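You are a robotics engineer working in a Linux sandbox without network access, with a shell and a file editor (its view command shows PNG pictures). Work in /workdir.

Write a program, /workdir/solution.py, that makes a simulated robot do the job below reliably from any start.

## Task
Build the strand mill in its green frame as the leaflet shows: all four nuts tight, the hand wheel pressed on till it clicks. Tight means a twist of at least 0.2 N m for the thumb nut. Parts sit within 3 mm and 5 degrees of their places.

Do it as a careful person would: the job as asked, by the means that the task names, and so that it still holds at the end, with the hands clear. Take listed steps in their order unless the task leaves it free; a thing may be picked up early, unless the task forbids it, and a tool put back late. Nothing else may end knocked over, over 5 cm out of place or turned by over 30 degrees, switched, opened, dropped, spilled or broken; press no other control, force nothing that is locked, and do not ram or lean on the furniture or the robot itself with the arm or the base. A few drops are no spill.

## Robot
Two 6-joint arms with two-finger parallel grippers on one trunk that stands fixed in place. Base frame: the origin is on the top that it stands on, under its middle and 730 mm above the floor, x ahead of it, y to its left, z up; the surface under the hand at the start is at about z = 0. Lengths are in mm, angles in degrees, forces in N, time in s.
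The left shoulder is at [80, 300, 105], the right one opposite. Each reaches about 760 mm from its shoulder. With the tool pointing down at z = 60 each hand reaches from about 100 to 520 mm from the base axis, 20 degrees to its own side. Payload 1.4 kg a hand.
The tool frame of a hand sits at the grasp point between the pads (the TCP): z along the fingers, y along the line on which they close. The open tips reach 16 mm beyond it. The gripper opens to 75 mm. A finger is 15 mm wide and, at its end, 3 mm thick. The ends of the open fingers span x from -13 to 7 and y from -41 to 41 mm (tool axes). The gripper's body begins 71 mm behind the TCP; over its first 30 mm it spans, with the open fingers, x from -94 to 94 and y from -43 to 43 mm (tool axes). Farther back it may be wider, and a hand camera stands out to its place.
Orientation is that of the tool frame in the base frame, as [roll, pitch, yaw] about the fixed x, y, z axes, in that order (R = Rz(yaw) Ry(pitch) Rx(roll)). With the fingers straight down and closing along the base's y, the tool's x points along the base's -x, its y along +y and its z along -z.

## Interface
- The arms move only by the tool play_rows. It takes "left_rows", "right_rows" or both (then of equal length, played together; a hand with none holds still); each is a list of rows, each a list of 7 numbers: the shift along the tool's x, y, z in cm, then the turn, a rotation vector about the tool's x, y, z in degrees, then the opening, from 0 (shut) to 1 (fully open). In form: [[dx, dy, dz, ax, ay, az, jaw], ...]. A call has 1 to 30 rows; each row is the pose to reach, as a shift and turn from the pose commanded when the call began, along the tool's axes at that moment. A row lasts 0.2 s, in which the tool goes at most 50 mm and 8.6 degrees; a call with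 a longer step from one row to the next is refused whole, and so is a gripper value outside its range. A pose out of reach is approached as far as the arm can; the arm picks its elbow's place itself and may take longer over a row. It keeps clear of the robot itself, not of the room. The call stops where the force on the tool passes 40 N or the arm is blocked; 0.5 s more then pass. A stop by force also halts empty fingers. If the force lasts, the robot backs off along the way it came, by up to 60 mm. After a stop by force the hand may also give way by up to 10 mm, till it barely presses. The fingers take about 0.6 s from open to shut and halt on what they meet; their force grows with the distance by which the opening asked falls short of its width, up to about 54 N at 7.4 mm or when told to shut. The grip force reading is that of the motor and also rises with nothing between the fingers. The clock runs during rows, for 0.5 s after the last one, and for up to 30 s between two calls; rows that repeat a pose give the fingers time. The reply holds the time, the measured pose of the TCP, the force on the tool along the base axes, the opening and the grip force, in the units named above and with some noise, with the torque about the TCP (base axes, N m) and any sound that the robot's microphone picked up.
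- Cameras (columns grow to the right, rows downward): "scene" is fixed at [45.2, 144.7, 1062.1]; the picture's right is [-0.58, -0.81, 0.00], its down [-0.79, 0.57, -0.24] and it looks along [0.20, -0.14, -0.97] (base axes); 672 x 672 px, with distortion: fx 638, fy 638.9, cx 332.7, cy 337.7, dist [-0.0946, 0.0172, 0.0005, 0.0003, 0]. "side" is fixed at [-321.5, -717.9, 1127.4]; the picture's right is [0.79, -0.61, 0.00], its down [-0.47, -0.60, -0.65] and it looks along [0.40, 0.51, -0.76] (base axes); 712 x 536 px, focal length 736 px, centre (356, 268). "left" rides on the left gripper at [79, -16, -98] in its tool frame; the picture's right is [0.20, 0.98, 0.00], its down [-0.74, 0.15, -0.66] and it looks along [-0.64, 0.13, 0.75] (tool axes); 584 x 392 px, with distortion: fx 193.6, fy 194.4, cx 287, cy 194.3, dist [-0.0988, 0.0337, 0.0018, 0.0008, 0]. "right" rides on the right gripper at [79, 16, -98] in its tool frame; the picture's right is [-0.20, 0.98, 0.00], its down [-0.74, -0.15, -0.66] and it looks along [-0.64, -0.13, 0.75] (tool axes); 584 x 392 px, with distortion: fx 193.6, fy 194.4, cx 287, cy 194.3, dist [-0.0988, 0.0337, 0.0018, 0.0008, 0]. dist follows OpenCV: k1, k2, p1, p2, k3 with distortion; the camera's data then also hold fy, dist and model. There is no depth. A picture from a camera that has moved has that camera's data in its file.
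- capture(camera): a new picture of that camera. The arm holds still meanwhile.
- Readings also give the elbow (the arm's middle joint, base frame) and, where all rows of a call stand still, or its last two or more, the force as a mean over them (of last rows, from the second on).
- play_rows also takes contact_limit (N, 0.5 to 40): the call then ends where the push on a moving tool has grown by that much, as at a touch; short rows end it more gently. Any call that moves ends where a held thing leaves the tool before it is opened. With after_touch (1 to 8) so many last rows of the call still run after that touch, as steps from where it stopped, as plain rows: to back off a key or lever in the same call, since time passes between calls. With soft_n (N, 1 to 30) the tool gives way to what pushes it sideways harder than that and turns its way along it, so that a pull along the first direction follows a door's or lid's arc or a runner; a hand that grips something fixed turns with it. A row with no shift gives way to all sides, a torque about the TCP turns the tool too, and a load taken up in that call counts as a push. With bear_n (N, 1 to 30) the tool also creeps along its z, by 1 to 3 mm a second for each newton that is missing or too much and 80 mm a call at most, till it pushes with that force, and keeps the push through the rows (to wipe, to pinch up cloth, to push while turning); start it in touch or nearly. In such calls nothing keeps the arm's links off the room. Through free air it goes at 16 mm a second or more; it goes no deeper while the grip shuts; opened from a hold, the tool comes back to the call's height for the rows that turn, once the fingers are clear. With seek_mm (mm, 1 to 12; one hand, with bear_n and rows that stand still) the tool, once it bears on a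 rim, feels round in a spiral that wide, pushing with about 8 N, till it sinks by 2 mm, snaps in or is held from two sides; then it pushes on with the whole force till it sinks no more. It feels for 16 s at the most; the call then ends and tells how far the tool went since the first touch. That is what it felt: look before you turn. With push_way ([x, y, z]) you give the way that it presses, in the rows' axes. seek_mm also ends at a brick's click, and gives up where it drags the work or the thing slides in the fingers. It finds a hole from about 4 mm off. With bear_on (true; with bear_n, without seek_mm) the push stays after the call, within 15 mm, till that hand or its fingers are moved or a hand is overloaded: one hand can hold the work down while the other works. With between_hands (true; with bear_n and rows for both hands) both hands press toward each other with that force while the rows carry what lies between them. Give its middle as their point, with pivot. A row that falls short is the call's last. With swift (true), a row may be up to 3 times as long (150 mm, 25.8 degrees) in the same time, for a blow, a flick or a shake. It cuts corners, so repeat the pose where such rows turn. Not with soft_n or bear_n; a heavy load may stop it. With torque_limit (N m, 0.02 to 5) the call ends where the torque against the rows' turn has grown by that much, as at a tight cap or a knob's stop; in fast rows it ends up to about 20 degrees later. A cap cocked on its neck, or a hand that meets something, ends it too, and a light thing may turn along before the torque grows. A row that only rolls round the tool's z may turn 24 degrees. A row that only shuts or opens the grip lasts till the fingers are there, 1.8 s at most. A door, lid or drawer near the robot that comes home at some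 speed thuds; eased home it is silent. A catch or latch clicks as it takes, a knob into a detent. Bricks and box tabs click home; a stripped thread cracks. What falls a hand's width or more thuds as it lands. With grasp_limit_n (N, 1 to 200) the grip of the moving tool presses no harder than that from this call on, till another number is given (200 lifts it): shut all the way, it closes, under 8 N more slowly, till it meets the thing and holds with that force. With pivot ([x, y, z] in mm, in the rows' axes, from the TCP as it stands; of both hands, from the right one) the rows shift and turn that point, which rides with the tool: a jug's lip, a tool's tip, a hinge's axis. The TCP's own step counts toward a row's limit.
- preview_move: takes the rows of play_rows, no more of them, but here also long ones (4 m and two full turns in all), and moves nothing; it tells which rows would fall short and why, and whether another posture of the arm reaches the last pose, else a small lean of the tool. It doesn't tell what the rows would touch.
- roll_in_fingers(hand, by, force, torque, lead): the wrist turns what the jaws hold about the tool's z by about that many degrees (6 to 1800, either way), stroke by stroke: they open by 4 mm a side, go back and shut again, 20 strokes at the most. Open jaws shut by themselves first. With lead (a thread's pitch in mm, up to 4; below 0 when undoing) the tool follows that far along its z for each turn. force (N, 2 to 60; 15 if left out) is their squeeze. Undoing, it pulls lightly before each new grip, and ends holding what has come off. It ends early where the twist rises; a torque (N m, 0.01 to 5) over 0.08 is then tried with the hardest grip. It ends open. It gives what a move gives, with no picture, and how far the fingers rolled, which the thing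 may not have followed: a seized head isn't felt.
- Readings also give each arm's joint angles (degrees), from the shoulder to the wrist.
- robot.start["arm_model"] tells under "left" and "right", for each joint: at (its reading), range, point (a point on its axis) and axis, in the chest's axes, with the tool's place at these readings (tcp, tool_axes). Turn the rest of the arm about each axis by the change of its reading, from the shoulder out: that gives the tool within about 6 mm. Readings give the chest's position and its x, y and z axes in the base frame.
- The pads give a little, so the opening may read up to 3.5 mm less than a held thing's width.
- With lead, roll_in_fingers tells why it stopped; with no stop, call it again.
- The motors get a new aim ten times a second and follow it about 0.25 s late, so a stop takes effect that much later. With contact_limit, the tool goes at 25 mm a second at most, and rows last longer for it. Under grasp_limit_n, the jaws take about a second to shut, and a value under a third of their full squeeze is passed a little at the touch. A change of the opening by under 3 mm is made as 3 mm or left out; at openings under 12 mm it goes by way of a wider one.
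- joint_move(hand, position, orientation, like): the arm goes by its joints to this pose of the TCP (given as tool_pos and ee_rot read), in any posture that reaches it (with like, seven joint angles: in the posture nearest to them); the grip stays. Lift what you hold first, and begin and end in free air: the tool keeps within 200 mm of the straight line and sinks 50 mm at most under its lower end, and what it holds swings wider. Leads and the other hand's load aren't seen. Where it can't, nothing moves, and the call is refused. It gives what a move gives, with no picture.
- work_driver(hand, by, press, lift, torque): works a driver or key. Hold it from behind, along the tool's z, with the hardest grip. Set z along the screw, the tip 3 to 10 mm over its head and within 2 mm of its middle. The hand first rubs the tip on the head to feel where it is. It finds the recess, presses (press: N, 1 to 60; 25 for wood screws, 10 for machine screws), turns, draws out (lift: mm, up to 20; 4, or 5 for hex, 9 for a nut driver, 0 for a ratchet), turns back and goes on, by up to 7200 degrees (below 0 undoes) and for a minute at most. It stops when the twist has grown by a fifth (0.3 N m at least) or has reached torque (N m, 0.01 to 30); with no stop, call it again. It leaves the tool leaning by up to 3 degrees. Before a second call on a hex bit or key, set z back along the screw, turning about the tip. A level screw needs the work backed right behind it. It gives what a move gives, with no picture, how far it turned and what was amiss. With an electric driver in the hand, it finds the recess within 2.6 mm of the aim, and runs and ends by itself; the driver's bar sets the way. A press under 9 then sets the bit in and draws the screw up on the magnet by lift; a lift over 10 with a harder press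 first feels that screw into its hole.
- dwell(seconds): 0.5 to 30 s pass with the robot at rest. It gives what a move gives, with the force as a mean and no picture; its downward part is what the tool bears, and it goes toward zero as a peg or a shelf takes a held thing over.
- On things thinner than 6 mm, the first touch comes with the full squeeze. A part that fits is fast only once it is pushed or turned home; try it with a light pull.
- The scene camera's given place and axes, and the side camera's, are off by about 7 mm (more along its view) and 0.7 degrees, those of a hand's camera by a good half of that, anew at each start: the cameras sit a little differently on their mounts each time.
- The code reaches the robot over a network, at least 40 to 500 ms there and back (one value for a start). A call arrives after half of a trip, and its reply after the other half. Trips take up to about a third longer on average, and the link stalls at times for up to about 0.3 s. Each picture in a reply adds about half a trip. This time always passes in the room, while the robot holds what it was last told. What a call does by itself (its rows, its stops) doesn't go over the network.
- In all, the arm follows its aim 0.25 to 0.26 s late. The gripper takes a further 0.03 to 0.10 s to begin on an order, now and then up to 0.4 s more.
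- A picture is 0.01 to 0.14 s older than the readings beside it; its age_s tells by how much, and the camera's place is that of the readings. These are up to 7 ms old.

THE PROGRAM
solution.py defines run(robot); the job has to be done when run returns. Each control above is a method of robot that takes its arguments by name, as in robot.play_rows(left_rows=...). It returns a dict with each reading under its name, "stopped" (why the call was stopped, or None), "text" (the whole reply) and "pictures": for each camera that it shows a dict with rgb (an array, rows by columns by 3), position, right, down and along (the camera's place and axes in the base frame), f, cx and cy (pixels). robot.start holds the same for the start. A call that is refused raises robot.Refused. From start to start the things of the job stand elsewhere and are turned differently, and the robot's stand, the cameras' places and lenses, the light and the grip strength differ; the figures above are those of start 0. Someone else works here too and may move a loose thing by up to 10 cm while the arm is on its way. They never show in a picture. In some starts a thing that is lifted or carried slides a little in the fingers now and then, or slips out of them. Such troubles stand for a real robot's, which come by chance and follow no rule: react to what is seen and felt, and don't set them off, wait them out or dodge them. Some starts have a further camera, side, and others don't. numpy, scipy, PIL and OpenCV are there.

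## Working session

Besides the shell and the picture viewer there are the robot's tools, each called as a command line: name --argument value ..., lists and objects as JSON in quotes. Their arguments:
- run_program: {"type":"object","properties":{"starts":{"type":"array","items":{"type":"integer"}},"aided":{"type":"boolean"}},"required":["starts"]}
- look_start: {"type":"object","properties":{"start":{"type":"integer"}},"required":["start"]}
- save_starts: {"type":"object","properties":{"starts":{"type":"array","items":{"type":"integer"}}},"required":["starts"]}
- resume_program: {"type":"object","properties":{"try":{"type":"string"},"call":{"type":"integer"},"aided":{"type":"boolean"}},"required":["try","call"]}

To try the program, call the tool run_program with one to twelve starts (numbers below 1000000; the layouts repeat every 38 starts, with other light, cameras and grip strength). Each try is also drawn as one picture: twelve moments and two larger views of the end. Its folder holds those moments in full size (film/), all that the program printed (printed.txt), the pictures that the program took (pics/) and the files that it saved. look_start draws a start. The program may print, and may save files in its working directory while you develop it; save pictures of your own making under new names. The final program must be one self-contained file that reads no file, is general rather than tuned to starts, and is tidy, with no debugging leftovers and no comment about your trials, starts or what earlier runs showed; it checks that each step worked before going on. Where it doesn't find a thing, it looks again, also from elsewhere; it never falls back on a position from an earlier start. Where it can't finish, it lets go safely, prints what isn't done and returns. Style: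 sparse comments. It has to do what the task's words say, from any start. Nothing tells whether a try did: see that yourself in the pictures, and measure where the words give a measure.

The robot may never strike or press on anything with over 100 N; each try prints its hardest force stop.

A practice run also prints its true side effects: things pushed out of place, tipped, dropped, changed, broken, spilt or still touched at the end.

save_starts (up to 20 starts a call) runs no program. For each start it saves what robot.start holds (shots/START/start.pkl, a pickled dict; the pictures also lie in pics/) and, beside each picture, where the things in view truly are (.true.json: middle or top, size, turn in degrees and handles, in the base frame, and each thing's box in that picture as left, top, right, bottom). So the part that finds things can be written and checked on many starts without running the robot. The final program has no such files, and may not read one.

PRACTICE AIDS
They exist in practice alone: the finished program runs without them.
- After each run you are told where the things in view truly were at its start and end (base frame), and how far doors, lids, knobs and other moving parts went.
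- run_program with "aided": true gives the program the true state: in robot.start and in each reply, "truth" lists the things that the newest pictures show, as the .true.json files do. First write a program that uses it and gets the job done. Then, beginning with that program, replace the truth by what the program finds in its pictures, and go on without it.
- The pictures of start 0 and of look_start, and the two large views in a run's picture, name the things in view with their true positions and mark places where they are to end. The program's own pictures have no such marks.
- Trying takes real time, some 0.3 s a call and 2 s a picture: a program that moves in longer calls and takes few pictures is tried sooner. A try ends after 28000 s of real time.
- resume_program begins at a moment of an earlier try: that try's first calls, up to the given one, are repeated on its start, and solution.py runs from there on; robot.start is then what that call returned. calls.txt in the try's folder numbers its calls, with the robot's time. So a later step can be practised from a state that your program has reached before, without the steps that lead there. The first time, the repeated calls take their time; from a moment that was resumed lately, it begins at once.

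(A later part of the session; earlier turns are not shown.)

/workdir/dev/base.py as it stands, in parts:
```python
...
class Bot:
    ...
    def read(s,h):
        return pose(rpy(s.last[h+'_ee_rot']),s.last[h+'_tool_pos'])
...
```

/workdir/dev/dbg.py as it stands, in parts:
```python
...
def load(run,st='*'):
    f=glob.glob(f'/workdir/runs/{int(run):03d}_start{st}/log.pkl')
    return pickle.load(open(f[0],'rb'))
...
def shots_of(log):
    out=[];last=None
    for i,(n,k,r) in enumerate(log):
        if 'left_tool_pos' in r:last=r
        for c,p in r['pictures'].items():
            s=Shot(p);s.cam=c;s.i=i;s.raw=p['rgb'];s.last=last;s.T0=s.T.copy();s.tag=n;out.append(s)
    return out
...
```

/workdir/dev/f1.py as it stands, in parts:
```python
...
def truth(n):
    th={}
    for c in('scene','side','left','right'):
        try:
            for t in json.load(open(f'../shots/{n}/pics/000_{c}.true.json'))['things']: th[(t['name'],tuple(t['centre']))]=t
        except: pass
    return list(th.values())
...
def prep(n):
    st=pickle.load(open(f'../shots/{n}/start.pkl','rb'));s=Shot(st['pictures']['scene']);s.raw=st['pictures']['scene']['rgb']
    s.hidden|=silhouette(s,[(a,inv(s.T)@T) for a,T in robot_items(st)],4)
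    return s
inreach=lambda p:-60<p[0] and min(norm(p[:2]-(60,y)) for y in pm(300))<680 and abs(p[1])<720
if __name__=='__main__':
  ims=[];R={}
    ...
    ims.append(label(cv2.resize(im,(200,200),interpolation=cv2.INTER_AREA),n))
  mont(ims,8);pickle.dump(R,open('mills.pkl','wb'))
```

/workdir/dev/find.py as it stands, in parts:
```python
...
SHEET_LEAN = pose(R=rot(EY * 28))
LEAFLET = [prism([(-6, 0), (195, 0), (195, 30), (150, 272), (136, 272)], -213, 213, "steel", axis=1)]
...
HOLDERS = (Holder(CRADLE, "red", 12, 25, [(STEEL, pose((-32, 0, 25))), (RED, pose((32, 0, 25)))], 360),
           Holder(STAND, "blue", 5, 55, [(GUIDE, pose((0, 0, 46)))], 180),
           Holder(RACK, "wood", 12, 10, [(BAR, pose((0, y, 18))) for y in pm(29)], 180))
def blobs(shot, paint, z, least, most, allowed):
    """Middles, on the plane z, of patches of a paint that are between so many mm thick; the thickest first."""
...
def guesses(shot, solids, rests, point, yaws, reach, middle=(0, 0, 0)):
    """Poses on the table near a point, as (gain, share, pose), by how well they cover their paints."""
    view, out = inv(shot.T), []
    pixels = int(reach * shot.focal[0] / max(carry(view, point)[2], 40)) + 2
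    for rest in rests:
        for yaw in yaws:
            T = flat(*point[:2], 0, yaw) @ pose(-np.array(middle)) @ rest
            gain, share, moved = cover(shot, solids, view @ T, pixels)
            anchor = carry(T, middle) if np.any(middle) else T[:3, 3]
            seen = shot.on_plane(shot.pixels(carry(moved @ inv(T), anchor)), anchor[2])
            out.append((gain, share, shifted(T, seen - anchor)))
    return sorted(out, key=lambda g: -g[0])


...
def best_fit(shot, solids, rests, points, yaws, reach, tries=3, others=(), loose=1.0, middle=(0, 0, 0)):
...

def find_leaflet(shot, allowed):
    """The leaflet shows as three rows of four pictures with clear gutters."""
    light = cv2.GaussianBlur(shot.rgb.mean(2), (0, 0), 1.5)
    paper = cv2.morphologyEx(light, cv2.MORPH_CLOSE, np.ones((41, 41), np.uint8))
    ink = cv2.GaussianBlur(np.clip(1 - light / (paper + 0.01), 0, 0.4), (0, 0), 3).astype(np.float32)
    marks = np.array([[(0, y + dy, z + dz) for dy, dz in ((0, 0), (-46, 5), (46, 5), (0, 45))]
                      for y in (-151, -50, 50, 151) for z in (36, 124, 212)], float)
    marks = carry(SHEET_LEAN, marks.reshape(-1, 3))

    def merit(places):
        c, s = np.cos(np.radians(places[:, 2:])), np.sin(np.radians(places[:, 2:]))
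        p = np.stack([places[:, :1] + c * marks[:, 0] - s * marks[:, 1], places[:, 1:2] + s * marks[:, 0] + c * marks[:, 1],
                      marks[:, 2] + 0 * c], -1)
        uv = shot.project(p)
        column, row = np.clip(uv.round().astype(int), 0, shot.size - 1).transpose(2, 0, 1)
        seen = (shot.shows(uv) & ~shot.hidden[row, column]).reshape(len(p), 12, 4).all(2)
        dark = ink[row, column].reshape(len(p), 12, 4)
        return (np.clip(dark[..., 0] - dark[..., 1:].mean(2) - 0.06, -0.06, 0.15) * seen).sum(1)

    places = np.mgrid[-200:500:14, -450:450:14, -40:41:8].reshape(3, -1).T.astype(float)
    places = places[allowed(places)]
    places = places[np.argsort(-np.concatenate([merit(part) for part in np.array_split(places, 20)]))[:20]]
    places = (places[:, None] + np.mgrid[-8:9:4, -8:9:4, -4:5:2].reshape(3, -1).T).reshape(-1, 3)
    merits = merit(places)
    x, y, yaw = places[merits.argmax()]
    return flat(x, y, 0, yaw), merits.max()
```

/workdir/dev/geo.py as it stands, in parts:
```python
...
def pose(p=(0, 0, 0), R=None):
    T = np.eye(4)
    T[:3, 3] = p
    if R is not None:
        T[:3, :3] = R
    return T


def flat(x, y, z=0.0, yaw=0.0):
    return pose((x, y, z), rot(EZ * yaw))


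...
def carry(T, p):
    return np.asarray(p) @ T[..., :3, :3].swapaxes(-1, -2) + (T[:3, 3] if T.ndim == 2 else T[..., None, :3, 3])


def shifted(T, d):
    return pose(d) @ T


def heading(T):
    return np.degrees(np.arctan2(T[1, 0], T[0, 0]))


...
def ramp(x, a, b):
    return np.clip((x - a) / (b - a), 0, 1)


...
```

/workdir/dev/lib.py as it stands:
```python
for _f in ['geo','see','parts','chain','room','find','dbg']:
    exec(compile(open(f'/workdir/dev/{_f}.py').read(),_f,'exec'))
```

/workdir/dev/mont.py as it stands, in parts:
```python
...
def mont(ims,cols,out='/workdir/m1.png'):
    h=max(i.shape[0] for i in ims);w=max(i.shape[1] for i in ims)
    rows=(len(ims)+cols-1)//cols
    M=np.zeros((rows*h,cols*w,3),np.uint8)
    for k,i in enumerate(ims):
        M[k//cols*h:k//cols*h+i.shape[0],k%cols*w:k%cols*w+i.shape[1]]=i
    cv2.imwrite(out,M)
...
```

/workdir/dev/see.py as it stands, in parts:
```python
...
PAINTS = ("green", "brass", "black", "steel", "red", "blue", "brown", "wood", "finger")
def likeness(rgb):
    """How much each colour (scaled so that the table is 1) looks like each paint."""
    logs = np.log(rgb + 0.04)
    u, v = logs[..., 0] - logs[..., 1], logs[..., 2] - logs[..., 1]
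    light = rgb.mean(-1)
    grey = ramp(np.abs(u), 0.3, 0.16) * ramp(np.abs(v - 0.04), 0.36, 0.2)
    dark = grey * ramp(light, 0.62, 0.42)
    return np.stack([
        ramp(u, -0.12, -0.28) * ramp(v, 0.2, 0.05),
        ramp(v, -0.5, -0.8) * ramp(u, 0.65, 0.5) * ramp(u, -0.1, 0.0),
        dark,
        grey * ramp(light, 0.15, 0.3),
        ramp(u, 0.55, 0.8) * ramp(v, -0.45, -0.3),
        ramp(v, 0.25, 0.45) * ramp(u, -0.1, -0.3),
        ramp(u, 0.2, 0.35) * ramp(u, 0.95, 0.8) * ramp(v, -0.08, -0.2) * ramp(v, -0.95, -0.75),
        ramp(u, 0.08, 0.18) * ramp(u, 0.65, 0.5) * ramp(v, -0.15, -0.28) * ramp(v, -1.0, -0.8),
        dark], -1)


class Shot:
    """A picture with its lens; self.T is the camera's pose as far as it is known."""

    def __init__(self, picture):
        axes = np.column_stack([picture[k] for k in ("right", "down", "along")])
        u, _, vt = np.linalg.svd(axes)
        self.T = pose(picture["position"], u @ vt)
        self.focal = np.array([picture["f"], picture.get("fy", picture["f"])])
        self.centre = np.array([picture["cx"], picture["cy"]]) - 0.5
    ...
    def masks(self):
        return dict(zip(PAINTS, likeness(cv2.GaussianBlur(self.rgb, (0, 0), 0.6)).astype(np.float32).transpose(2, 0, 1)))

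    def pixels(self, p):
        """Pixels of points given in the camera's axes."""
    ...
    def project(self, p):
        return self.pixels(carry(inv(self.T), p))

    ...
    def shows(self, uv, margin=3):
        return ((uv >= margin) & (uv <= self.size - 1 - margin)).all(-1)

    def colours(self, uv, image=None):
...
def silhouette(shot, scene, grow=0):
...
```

View /workdir/m1.png

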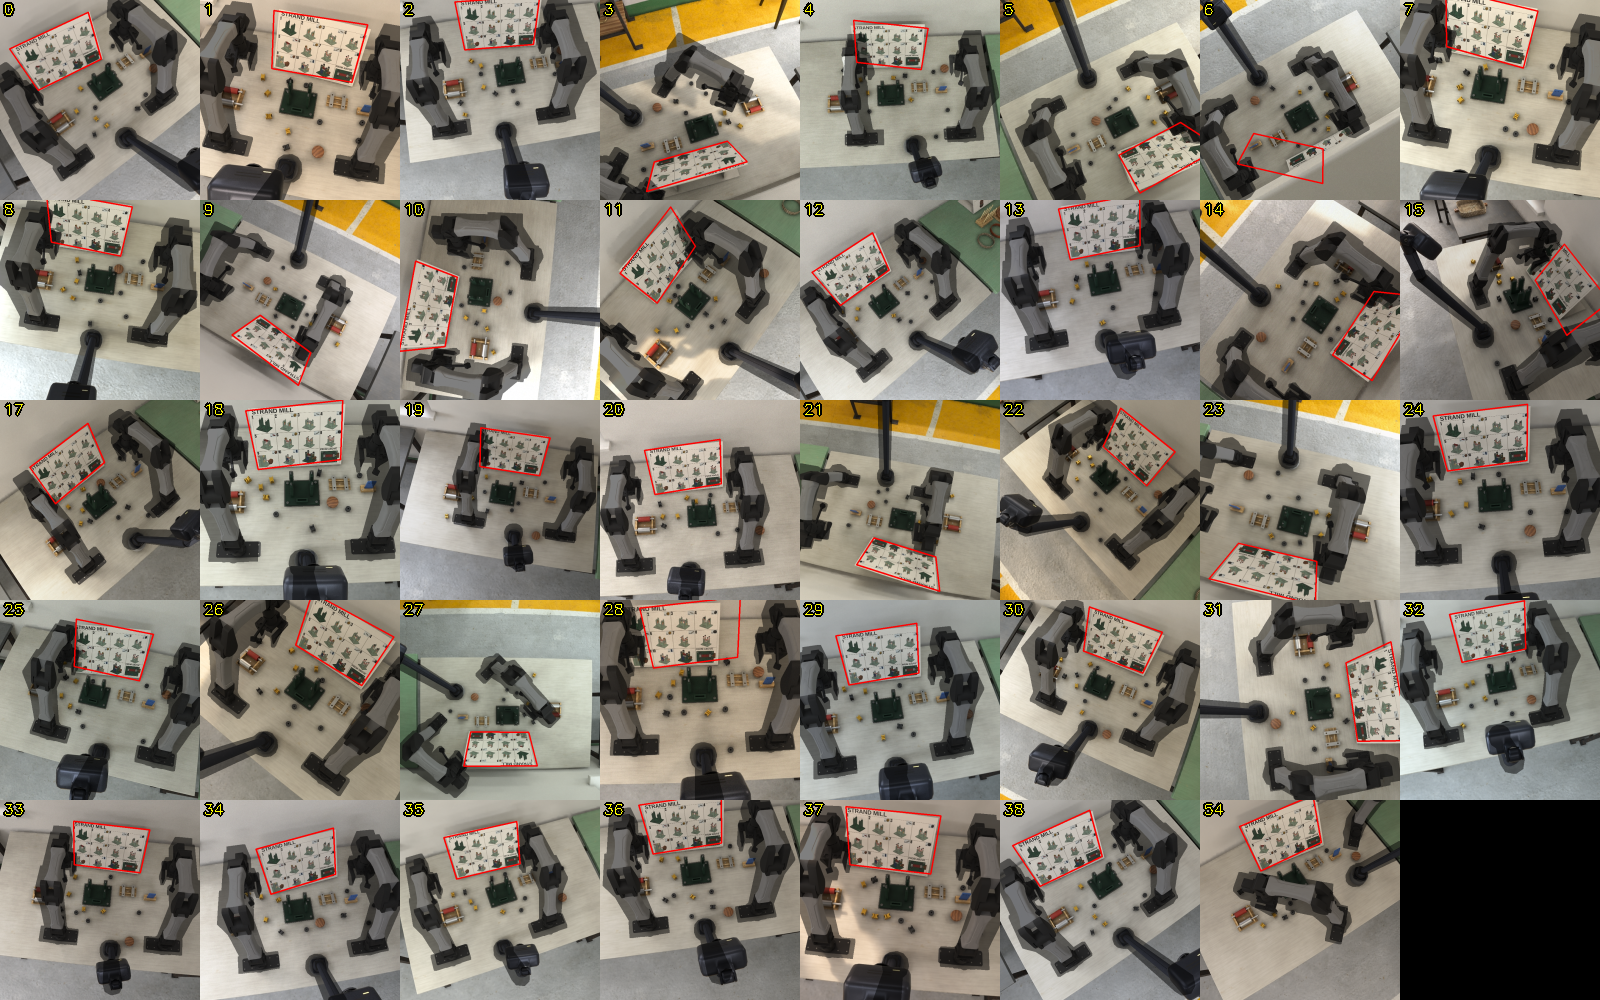

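```bash
cd /workdir/dev; python3 - <<'E'
s=open('find.py').read()
s=s[:s.index('def find_leaflet')]+'''def leaflet_merit(shot, places):
    """The leaflet shows as three rows of four pictures with clear gutters; places are rows of x, y and heading."""
    marks = carry(SHEET_LEAN, [(0, y + dy, z + dz) for y in (-151, -50, 50, 151) for z in (36, 124, 212)
                               for dy, dz in ((0, 0), (-46, 5), (46, 5), (0, 45))])
    light = cv2.GaussianBlur(shot.rgb.mean(2), (0, 0), 1.5)
    paper = cv2.morphologyEx(light, cv2.MORPH_CLOSE, np.ones((51, 51), np.uint8))
    ink = cv2.GaussianBlur(np.clip(1 - light / (paper + 0.01), 0, 0.4), (0, 0), 2.5)
    out = []
    for part in np.array_split(places, len(places) // 2000 + 1):
        c, s = np.cos(np.radians(part[:, 2:])), np.sin(np.radians(part[:, 2:]))
        p = np.stack([part[:, :1] + c * marks[:, 0] - s * marks[:, 1], part[:, 1:2] + s * marks[:, 0] + c * marks[:, 1],
                      marks[:, 2] + 0 * c], -1)
        uv = shot.project(p)
        column, row = np.clip(uv.round().astype(int), 0, shot.size - 1).transpose(2, 0, 1)
        seen = (shot.shows(uv) & ~shot.hidden[row, column]).reshape(len(p), 12, 4)
        dark = ink[row, column].reshape(len(p), 12, 4)
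        gutter = (dark * seen)[..., 1:].sum(2) / np.maximum(seen[..., 1:].sum(2), 1)
        out.append((np.clip(dark[..., 0] - gutter - 0.08, -0.12, 0.12) * seen[..., 0] * (seen.sum(2) > 2)).sum(1))
    return np.concatenate(out)


def find_leaflet(shots):
    places = np.mgrid[70:330:12, -330:330:12, -28:29:7].reshape(3, -1).T.astype(float)
    places = places[np.argsort(-sum(leaflet_merit(shot, places) for shot in shots))[:20]]
    places = (places[:, None] + np.mgrid[-8:9:4, -8:9:4, -4:5:2].reshape(3, -1).T).reshape(-1, 3)
    merits = sum(leaflet_merit(shot, places) for shot in shots)
    x, y, yaw = places[merits.argmax()]
    return flat(x, y, 0, yaw), merits.max()


def find_holder(shot, holder, allowed):
    points = blobs(shot, holder.paint, holder.height, holder.radius / 4, holder.radius * 3, allowed)
    middle = next((s.middle for s in holder.full if s.paint == holder.paint and holder.paint != "wood"), np.zeros(3))
    fit = best_fit(shot, holder.full, [np.eye(4)], points[:8], range(0, holder.span, 15), 35, middle=middle, loose=2)
    return fit


SORTS = (("brass", 13, 4, 22, (BRASS,)), ("black", 12, 5, 22, (NUT, SPACER)), ("brown", 25, 14, 36, (WHEEL,)))


def identify(shot, kinds, point, tumbled=False, others=(), reach=10):
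    """The likeliest kind and pose of the part at a point."""
    fits = []
    for kind in kinds:
        rests = kind.rests if tumbled else kind.rests[:2 if kind is BRASS else 1]
        for rest in rests:
            upright = abs(rest[2, 2]) > 0.9
            yaws = [0] if kind is WHEEL else [0, 15] if kind is NUT and upright else range(0, 180 if upright else 360, 15)
            fit = best_fit(shot, kind.solids, [rest], [point], yaws, reach, 2, others)
            if fit:
                fit.kind = kind
                fits.append(fit)
    return sorted(fits, key=lambda f: -f.merit * max(f.share, 0))
'''
open('find.py','w').write(s)
E
cat > f2.py <<'E'
from f1 import *
R=pickle.load(open('mills.pkl','rb'))
NAME={BRASS:'brass',NUT:'nut',SPACER:'spacer',WHEEL:'wheel'}
def mill_true(th):
    g=[t for t in th if 'guide' in t['name']][0];yaw=g['yaw']+90
    return flat(*g['centre'][:2],0,yaw)@flat(0,318)
if __name__=='__main__':
  stats=[]
  for n,(M,Tf,L) in R.items():
    s=prep(n);t=time.time();th=truth(n);Mt=mill_true(th)
    s.T=inv(Tf);s.hidden|=silhouette(s,[(FRAME,Tf)],1)
    L,m=find_leaflet([s]) if n in(6,28) else (L,0)
    if n!=6:s.hidden|=silhouette(s,[(LEAFLET,Tf@L)],2)
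    ok=lambda p:inreach(carry(M,p));o=[]
    for h in HOLDERS:
        f=find_holder(s,h,ok)
        if f is None:o.append('none');continue
        o.append('%4.0f %4.0f %4.0f %.2f %.2f|'%(*f.place[:2,3],heading(f.place),f.score,f.share))
        if f.share>.2:s.hidden|=silhouette(s,[(h.full,f.T)],2)
    P=[(x,carry(inv(Mt),np.array(x['centre']))) for x in th if any(k in x['name'] for k in NAME.values())];got=0
    for paint,z,a,b,kinds in SORTS:
        for p in blobs(s,paint,z,a,b,ok):
            fs=identify(s,kinds,p)
            if not fs:continue
            f=fs[0];x,c=min(P,key=lambda e:norm(e[1][:2]-f.place[:2,3]));d=norm(c[:2]-f.place[:2,3])
            true=d<20;right=true and NAME[f.kind] in x['name'] and (f.kind is not BRASS or (f.rest[2,2]<0)==(x['tilt']>90))
            dy=(heading(Mt@f.place)-x['yaw']-90+90)%180-90
            stats.append((n,list(NAME).index(f.kind),true,right,d,dy,f.score,f.share,f.count));got+=true
    print(n,*o,got,'%.1f'%(time.time()-t))
  pickle.dump(np.array(stats),open('stats.pkl','wb'))
E
python3 f2.py; cat > v1.py <<'E'
from lib import *
S=pickle.load(open('stats.pkl','rb'))
for k,n in enumerate(('brass','nut','spacer','wheel')):
    X=S[S[:,1]==k];T=X[X[:,2]>0];F=X[X[:,2]==0]
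    print(n,'true',len(T),'right',T[:,3].sum(),'d',np.percentile(T[:,4],[50,95]),'yaw',np.percentile(abs(T[:,5]),[50,80,95]),'score',np.percentile(T[:,6],[2,10,50]),'share',np.percentile(T[:,7],[2,10,50]),'| false',len(F),*([np.percentile(F[:,6],[50,90,100]),np.percentile(F[:,7],[50,90,100])] if len(F) else []))
E
python3 v1.py
```

```text
0  -44  336   -0 0.33 0.53| none   29 -184    0 0.37 0.39| 5 1.8
1  -40  343   -0 0.27 0.17|   19 -327    1 0.47 0.15|   30 -184   -0 0.46 0.41| 7 2.0
2  -44  338   -0 0.41 0.34| none   30 -184    0 0.40 0.35| 6 2.0
3  -57  344   -0 0.32 0.44| none none 7 2.0
4 none none   30 -184    0 0.32 0.10| 5 2.0
5 none none  -52  303   91 0.17 0.15| 6 1.6
6  -51  341    1 0.24 0.20| none   30 -184    0 0.53 0.56| 6 1.8
7  -42  343   -1 0.18 0.11|   17 -328   -1 0.52 0.33|   30 -184    0 0.49 0.37| 6 1.4
8  -45  342   -0 0.30 0.34| none   30 -184    0 0.47 0.49| 7 1.8
9 none none   30 -183   -0 0.32 0.30| 6 1.5
10  -48  338   -0 0.35 0.21| none   30 -184    0 0.37 0.50| 6 1.6
11  -46  338   -0 0.54 0.68| none   30 -184    0 0.30 0.16| 6 1.9
12 none   13 -339   -2 0.44 0.18|   29 -185   -0 0.38 0.39| 6 1.6
13  -40  338   -1 0.26 0.23| none   30 -184    0 0.44 0.54| 3 1.3
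14 none    2 -325    0 0.37 0.09|   30 -184    0 0.53 0.27| 7 1.4
15 none none  -25  326   -0 0.15 0.08| 9 1.3
17  -43  335    0 0.27 0.13|   14 -340   -2 0.46 0.11|  -51  365   90 0.14 0.24| 5 2.5
18  -41  340   -0 0.23 0.19|   20 -333   -2 0.51 0.27|   30 -184    0 0.40 0.34| 7 2.0
19 none   13 -329   -1 0.41 0.19|   30 -185    0 0.52 0.52| 7 2.6
20  -41  340   -0 0.33 0.30| none   30 -184   -0 0.36 0.19| 6 1.6
21  -54  341    0 0.41 0.37| none   30 -184    0 0.34 0.21| 7 1.3
22 none   15 -318    0 0.47 0.17|   30 -184    0 0.40 0.20| 4 2.0
23  -53  343   -0 0.22 0.23| none   29 -184   -0 0.39 0.45| 7 1.7
24  -42  340   -1 0.29 0.18|   15 -333   -1 0.49 0.32|   30 -184    0 0.42 0.38| 5 1.5
25 none   19 -327   -2 0.49 0.35|   30 -184   -0 0.42 0.23| 6 1.2
26  -44  347   -0 0.43 0.49| none   30 -185    0 0.47 0.31| 6 1.9
27 none none   31 -184   -0 0.40 0.23| 5 1.1
28  -39  340   -1 0.18 0.25|   18 -334   -2 0.44 0.29|   29 -184    0 0.36 0.47| 7 1.7
29  -40  340   -0 0.24 0.19|   18 -333   -1 0.50 0.15|  -47  305   92 0.12 0.33| 4 2.3
30 none   13 -326   -0 0.52 0.13|   30 -184    0 0.52 0.44| 8 2.3
31  -49  342   -1 0.37 0.39| none   31 -184    0 0.32 0.28| 4 1.3
32  -39  338   -0 0.43 0.32| none   29 -184    0 0.41 0.44| 6 1.9
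33 none   14 -327   -0 0.51 0.25|   30 -184   -0 0.50 0.47| 6 1.1
34 none   15 -334   -1 0.39 0.25|   30 -184    0 0.35 0.28| 6 1.2
35  -43  336   -1 0.47 0.47| none   29 -184    0 0.38 0.34| 5 1.6
36  -41  339   -1 0.25 0.18|   17 -334   -1 0.53 0.28|   30 -184   -0 0.49 0.48| 7 2.1
37  -40  342   -1 0.27 0.28|   20 -331   -0 0.46 0.29| none 6 1.6
38  -44  336   -0 0.39 0.29| none   30 -184    0 0.36 0.19| 6 1.8
54  -42  338   -0 0.47 0.51|   14 -339   -3 0.54 0.33|   29 -184   -0 0.49 0.51| 4 1.3
brass true 11 right 8.0 d [6.15 6.96] yaw [69.43 89.2  89.78] score [0.16 0.16 0.27] share [0.05 0.08 0.11] | false 0
nut true 132 right 132.0 d [1.89 2.73] yaw [43.39 71.99 84.66] score [0.7  0.79 0.9 ] share [0.37 0.52 0.66] | false 87 [0.18 0.43 0.61] [0.28 0.55 0.78]
spacer true 65 right 65.0 d [2.51 3.7 ] yaw [0.36 0.64 0.98] score [0.7  0.8  0.89] share [0.32 0.41 0.59] | false 120 [0.24 0.37 0.65] [0.41 0.66 0.83]
wheel true 24 right 24.0 d [1.61 3.2 ] yaw [43.53 71.73 85.66] score [0.48 0.54 0.63] share [0.1  0.14 0.26] | false 0
```

```bash
cd /workdir/dev; cat > v1.py <<'E'
from f2 import *
C={k:[] for k in('brass','wheel','guide','red','wood','green','table','black')};ims=[]
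for n,(M,Tf,L) in R.items():
    s=prep(n);th=truth(n);Mt=mill_true(th);s.T=inv(Tf)
    def add(k,solids,T,er=3):
        m=cv2.erode(silhouette(s,[(solids,Tf@T)]).astype(np.uint8),np.ones((er,er)))>0
        if m.sum() and s.hidden[m].mean()<.05:
            C[k].append(s.rgb[m]);return m
    for x in th:
        c=carry(inv(Mt),np.array(x['centre']));T=flat(*c,x['yaw']+90-heading(Mt))
        if 'brass' in x['name']:
            m=add('brass',BRASS.solids,T,5)
            if m is not None and len(ims)<40 and n%2:
                u,v=s.project(c).astype(int);ims.append(cv2.resize(s.raw[v-18:v+18,u-18:u+18,::-1],None,fx=4,fy=4,interpolation=cv2.INTER_CUBIC))
        if 'nut' in x['name']:add('black',NUT.solids,T,5)
        if 'wheel' in x['name']:add('wheel',WHEEL.solids[:1],shifted(T,EZ*9),7)
        if 'guide' in x['name']:add('guide',GUIDE.solids,T,5);add('wood',[box((-14,-7),pm(30),(18,20),'wood')],shifted(T,EZ*-46),1)
        if 'red' in x['name']:add('red',RED.solids[:1],T,7)
    add('green',FRAME[:1],np.eye(4),9)
for k,v in C.items():
    if not v:continue
    p=np.vstack(v);l=np.log(p+.04);q=[2,10,50,90,98]
    print(k,len(v),'u',np.percentile(l[:,0]-l[:,1],q),'v',np.percentile(l[:,2]-l[:,1],q),'L',np.percentile(p.mean(1),q))
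mont(ims,10)
E
python3 v1.py
```

```text
brass 128 u [0.06 0.14 0.22 0.3  0.39] v [-2.25 -1.23 -0.81 -0.39 -0.14] L [0.28 0.36 0.62 0.82 1.05]
wheel 27 u [0.25 0.29 0.32 0.35 0.37] v [-0.36 -0.32 -0.26 -0.21 -0.17] L [0.38 0.43 0.51 0.6  0.64]
guide 22 u [-0.42 -0.38 -0.3  -0.12  0.1 ] v [-0.05  0.3   0.46  0.5   0.52] L [0.3  0.36 0.45 0.54 0.59]
red 16 u [-0.    0.02  0.43  0.89  0.96] v [-0.35 -0.31 -0.11 -0.02 -0.01] L [0.3  0.35 0.5  0.86 0.99]
wood 23 u [-0.23  0.09  0.17  0.2   0.21] v [-0.36 -0.33 -0.28 -0.09  0.4 ] L [0.37 0.53 0.63 0.72 0.78]
green 38 u [-0.44 -0.37 -0.31 -0.24 -0.05] v [-0.24 -0.18 -0.14 -0.11  0.  ] L [0.18 0.27 0.36 0.45 0.82]
black 130 u [-0.06 -0.04 -0.01  0.02  0.06] v [-0.1  -0.02  0.03  0.06  0.08] L [0.04 0.19 0.31 0.36 0.39]
```

View /workdir/m1.png

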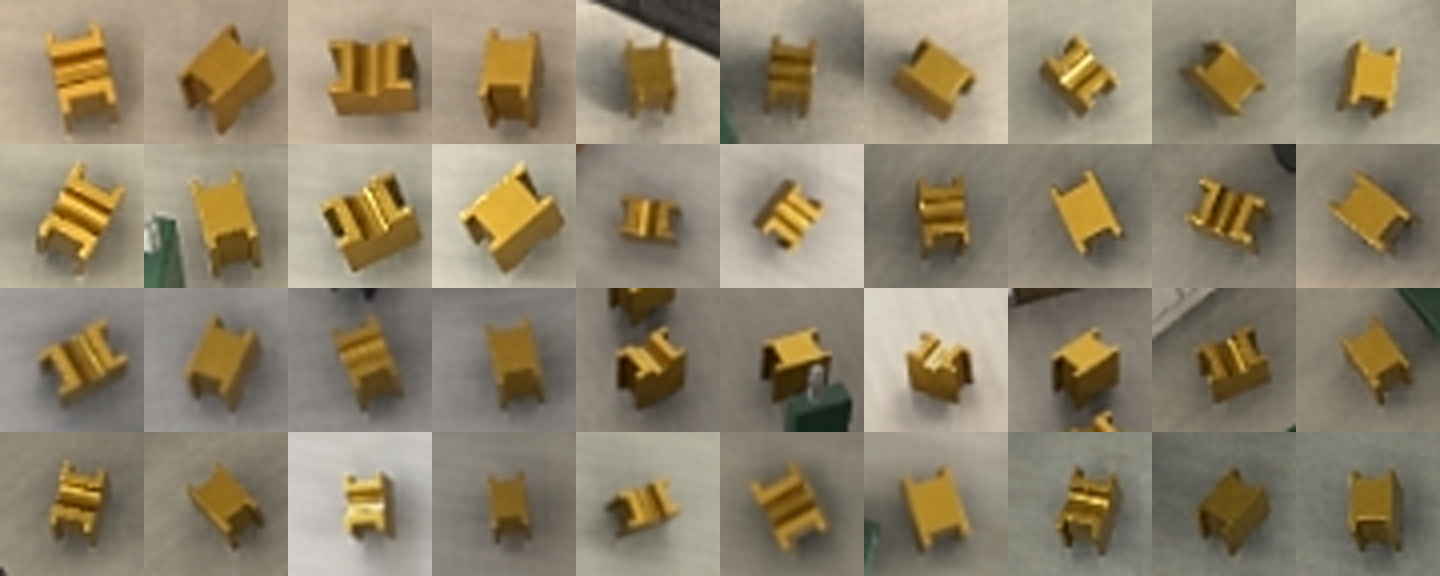

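```bash
cd /workdir/dev; python3 - <<'E'
s=open('see.py').read()
a=s.index('    light = rgb.mean(-1)');b=s.index('class Shot')
s=s[:a]+'''    light, strength, hue = rgb.mean(-1), np.hypot(u, v), np.degrees(np.arctan2(-v, u))

    def tint(middle, width, faint, full):
        return ramp(strength, faint, full) * ramp(np.abs((hue - middle + 180) % 360 - 180), width + 5, width - 5)

    grey = ramp(np.hypot(u, v - 0.03), 0.3, 0.15)
    dark = grey * ramp(light, 0.62, 0.42)
    return np.stack([tint(160, 38, 0.11, 0.22), tint(80, 20, 0.25, 0.5), dark, grey * ramp(light, 0.15, 0.3),
                     tint(8, 18, 0.3, 0.55), tint(-120, 28, 0.18, 0.35), tint(40, 14, 0.15, 0.28),
                     tint(59, 16, 0.13, 0.24), dark], -1)


'''+s[b:]
open('see.py','w').write(s)
E
cat > v2.py <<'E'
from f2 import *
col=np.array([(0,200,0),(0,255,255),(60,60,60),(0,0,0),(0,0,255),(255,0,0),(200,0,200),(0,130,255)])
D={s.i:s for s in shots_of(load(5))};D6=shots_of(load(6,8));ims=[]
for s in [D[73],D[103],D[115],D6[20],D6[30],prep(7)]:
    m=np.stack([s.masks[p]*(p!='steel')*(1.05 if p=='brass' else 1) for p in PAINTS[:8]],-1);k=m.argmax(2);a=m.max(2)[...,None].clip(0,1)
    im=(col[k]*a+255*(1-a)).astype(np.uint8)
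    ims+=[s.raw[:300,60:560,::-1] if s.size[0]<600 else s.raw[200:500,100:600,::-1],im[:300,60:560] if s.size[0]<600 else im[200:500,100:600]]
mont([cv2.resize(i,None,fx=.8,fy=.8) for i in ims],4)
E
python3 v2.py; python3 f2.py | cut -c1-110 | awk 'NR%3==1'; cat > v1.py <<'E'
from lib import *
S=pickle.load(open('stats.pkl','rb'))
for k,n in enumerate(('brass','nut','spacer','wheel')):
    X=S[S[:,1]==k];T=X[X[:,2]>0];F=X[X[:,2]==0]
    print(n,'true',len(T),'right',T[:,3].sum(),'d',np.percentile(T[:,4],[50,95]),'yaw',np.percentile(abs(T[:,5]),[50,80,95]),'score',np.percentile(T[:,6],[2,10,50]),'share',np.percentile(T[:,7],[2,10,50]),'| false',len(F),*([np.percentile(F[:,6],[50,90,100]),np.percentile(F[:,7],[50,90,100])] if len(F) else []))
E
python3 v1.py
```

```text
0  -44  336   -0 0.39 0.68| none   29 -184    0 0.47 0.80| 9 2.1
3  -57  344   -0 0.45 0.74|  -10 -328    1 0.57 0.46|   30 -184   -0 0.52 0.71| 10 2.3
6  -52  341    1 0.33 0.35|   -1 -326   -1 0.61 0.63|   30 -184    0 0.62 0.89| 9 2.0
9  -51  339    0 0.44 0.40|   -4 -334    0 0.62 0.44|   30 -183   -0 0.45 0.78| 8 1.8
12 none   13 -339   -2 0.55 0.59|   29 -185   -0 0.47 0.83| 9 1.6
15 none   16 -305    1 0.38 0.21|   30 -185   -0 0.50 0.63| 11 1.5
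19  -44  341    0 0.36 0.29|   13 -329   -1 0.56 0.61|   30 -185    0 0.59 0.86| 8 3.0
22 none   15 -318    0 0.65 0.56|   30 -184    0 0.59 0.77| 9 2.0
25 none none   30 -184    0 0.60 0.81| 9 1.3
28  -39  340   -0 0.22 0.35|   18 -333   -2 0.61 0.57|   29 -184    0 0.44 0.87| 11 2.0
31  -49  342   -1 0.46 0.58| none   31 -184    0 0.54 0.81| 9 1.6
34 none   15 -333   -2 0.49 0.60|   29 -184    0 0.48 0.79| 8 1.3
37  -41  342   -1 0.31 0.36| none   30 -184    0 0.51 0.78| 10 1.9
brass true 136 right 93.0 d [2.79 3.89] yaw [ 0.72  2.07 68.94] score [0.27 0.38 0.56] share [0.15 0.2  0.3 ] | false 0
nut true 133 right 132.0 d [1.9  2.74] yaw [43.2  72.2  83.75] score [0.64 0.79 0.89] share [0.37 0.52 0.66] | false 50 [0.17 0.45 0.58] [0.3  0.57 0.76]
spacer true 64 right 64.0 d [2.51 3.7 ] yaw [0.35 0.67 0.98] score [0.71 0.78 0.89] share [0.32 0.41 0.59] | false 101 [0.27 0.38 0.61] [0.4  0.65 0.78]
wheel true 29 right 29.0 d [1.68 3.41] yaw [54.77 75.42 86.68] score [0.68 0.72 0.81] share [0.48 0.65 0.77] | false 0
```

View /workdir/m1.png

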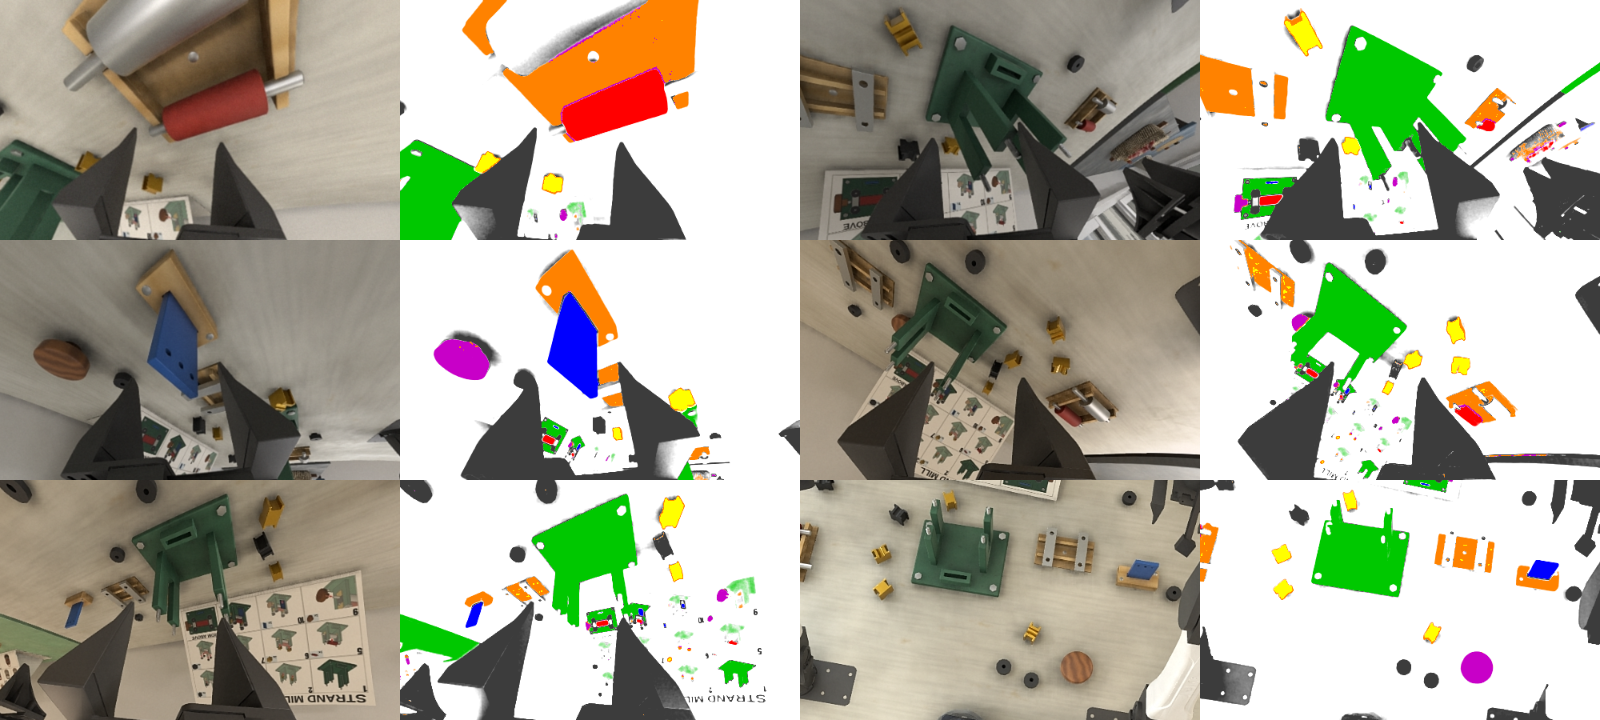

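```bash
cd /workdir/dev; python3 - <<'E'
s=open('find.py').read()
s=s.replace("T = flat(*point[:2], 0, yaw) @ pose(-np.array(middle)) @ rest","T = flat(*point[:2], 0, yaw) @ flat(-middle[0], -middle[1]) @ rest")
s=s.replace("""def identify(shot""","""def ribbed(shot, T):
    \"\"\"How much the light changes across the upper face of a standing brass block, given in the camera.\"\"\"
    up = np.sign(inv(T)[2, 3])
    points = np.array([[(x, y, 13 * up) for y in (-3, 0, 3)] for x in np.arange(-6.5, 7)])
    light = shot.colours(shot.pixels(carry(T, points.reshape(-1, 3))).reshape(-1, 3, 2)).mean((1, 2))
    return np.ptp(light) / light.mean()


def identify(shot""")
s=s.replace("""                fit.kind = kind
                fits.append(fit)
""","""                fit.kind = kind
                if kind is BRASS and upright:
                    fit.ribs = ribbed(shot, fit.T)
                    fit.merit *= 1.0 if (fit.ribs > 0.25) == (rest[2, 2] > 0) else 0.3
                fits.append(fit)
""")
open('find.py','w').write(s)
s=open('f2.py').read()
s=s.replace("f.count))","f.count,getattr(f,'ribs',0),x['tilt']))")
open('f2.py','w').write(s)
E
python3 f2.py | cut -c1-110 | awk 'NR%4==1'; cat >> v1.py <<'E'
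B=S[S[:,1]==0]
for t in(0,180):print(t,np.sort(B[B[:,10]==t,9]))
print(B[abs(B[:,5])>8][:,[0,4,5,6,7]])
E
python3 v1.py
```

```text
0  -50  333    0 0.38 0.66| none   29 -184    0 0.47 0.80| 9 2.2
4  -50  332    0 0.30 0.34|   -1 -317 -180 0.73 0.48|   29 -184    0 0.51 0.73| 8 2.4
8  -51  334   -0 0.36 0.53|   -0 -318    0 0.76 0.25|   30 -184    0 0.58 0.89| 11 2.2
12 none   -1 -318   -1 0.62 0.53|   29 -185   -0 0.47 0.83| 9 1.5
17  -50  334    0 0.37 0.31|   -1 -318   -0 0.70 0.53|   29 -184    0 0.50 0.78| 10 2.7
21  -50  333    0 0.54 0.68|    1 -318    0 0.64 0.23|   30 -184    0 0.51 0.77| 8 2.0
25 none none   30 -184    0 0.60 0.81| 9 1.4
29  -50  334   -0 0.34 0.34|   -1 -318    0 0.80 0.32|   29 -184    0 0.50 0.77| 8 2.2
33 none   -0 -318 -180 0.67 0.58|   30 -184  180 0.59 0.85| 9 1.4
37  -51  334    0 0.34 0.35| none   30 -184    0 0.51 0.78| 10 1.9
brass true 136 right 133.0 d [2.8  3.92] yaw [ 0.75  2.09 68.94] score [0.26 0.37 0.56] share [0.14 0.19 0.29] | false 0
nut true 133 right 132.0 d [1.9  2.74] yaw [43.2  72.2  83.74] score [0.64 0.79 0.89] share [0.37 0.52 0.66] | false 50 [0.17 0.45 0.58] [0.3  0.57 0.76]
spacer true 64 right 64.0 d [2.51 3.7 ] yaw [0.35 0.67 0.98] score [0.71 0.78 0.89] share [0.32 0.41 0.59] | false 101 [0.27 0.38 0.61] [0.4  0.65 0.78]
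wheel true 29 right 29.0 d [1.68 3.41] yaw [54.77 75.42 86.68] score [0.68 0.72 0.81] share [0.48 0.65 0.77] | false 0
0 [0.38 0.45 0.53 0.55 0.56 0.6  0.6  0.7  0.71 0.75 0.76 0.76 0.77 0.77 0.78 0.78 0.79 0.79 0.82 0.82 0.82 0.83 0.84 0.85 0.85 0.85 0.86 0.86 0.87 0.87 0.87 0.87 0.88 0.89 0.89 0.9  0.9  0.92 0.92
 0.94 0.95 0.96 0.96 0.96 0.98 0.99 0.99 0.99 1.02 1.03 1.04 1.07 1.07 1.08 1.11 1.11 1.12 1.13 1.15 1.18 1.18 1.2  1.22 1.22 1.27 1.28 1.29 1.36]
180 [0.01 0.01 0.02 0.02 0.02 0.02 0.02 0.02 0.02 0.02 0.02 0.03 0.03 0.03 0.03 0.03 0.03 0.03 0.03 0.03 0.03 0.03 0.03 0.03 0.03 0.03 0.03 0.04 0.04 0.04 0.04 0.04 0.04 0.04 0.04 0.04 0.04 0.04 0.04
 0.05 0.05 0.05 0.05 0.05 0.05 0.05 0.05 0.05 0.05 0.05 0.05 0.05 0.05 0.06 0.06 0.06 0.06 0.07 0.07 0.08 0.08 0.09 0.1  0.12 0.15 0.17 0.37 0.73]
[[  4.     2.96  79.37   0.26   0.18]
 [ 12.     3.55 -12.24   0.35   0.29]
 [ 15.     2.91 -82.71   0.48   0.38]
 [ 15.     2.75 -71.46   0.35   0.37]
 [ 20.     2.55  88.17   0.34   0.4 ]
 [ 21.     5.54  86.5    0.24   0.21]
 [ 32.     2.24  86.11   0.35   0.32]
 [ 33.     0.94  68.1    0.23   0.27]
 [ 34.     3.88  75.26   0.27   0.34]]
```

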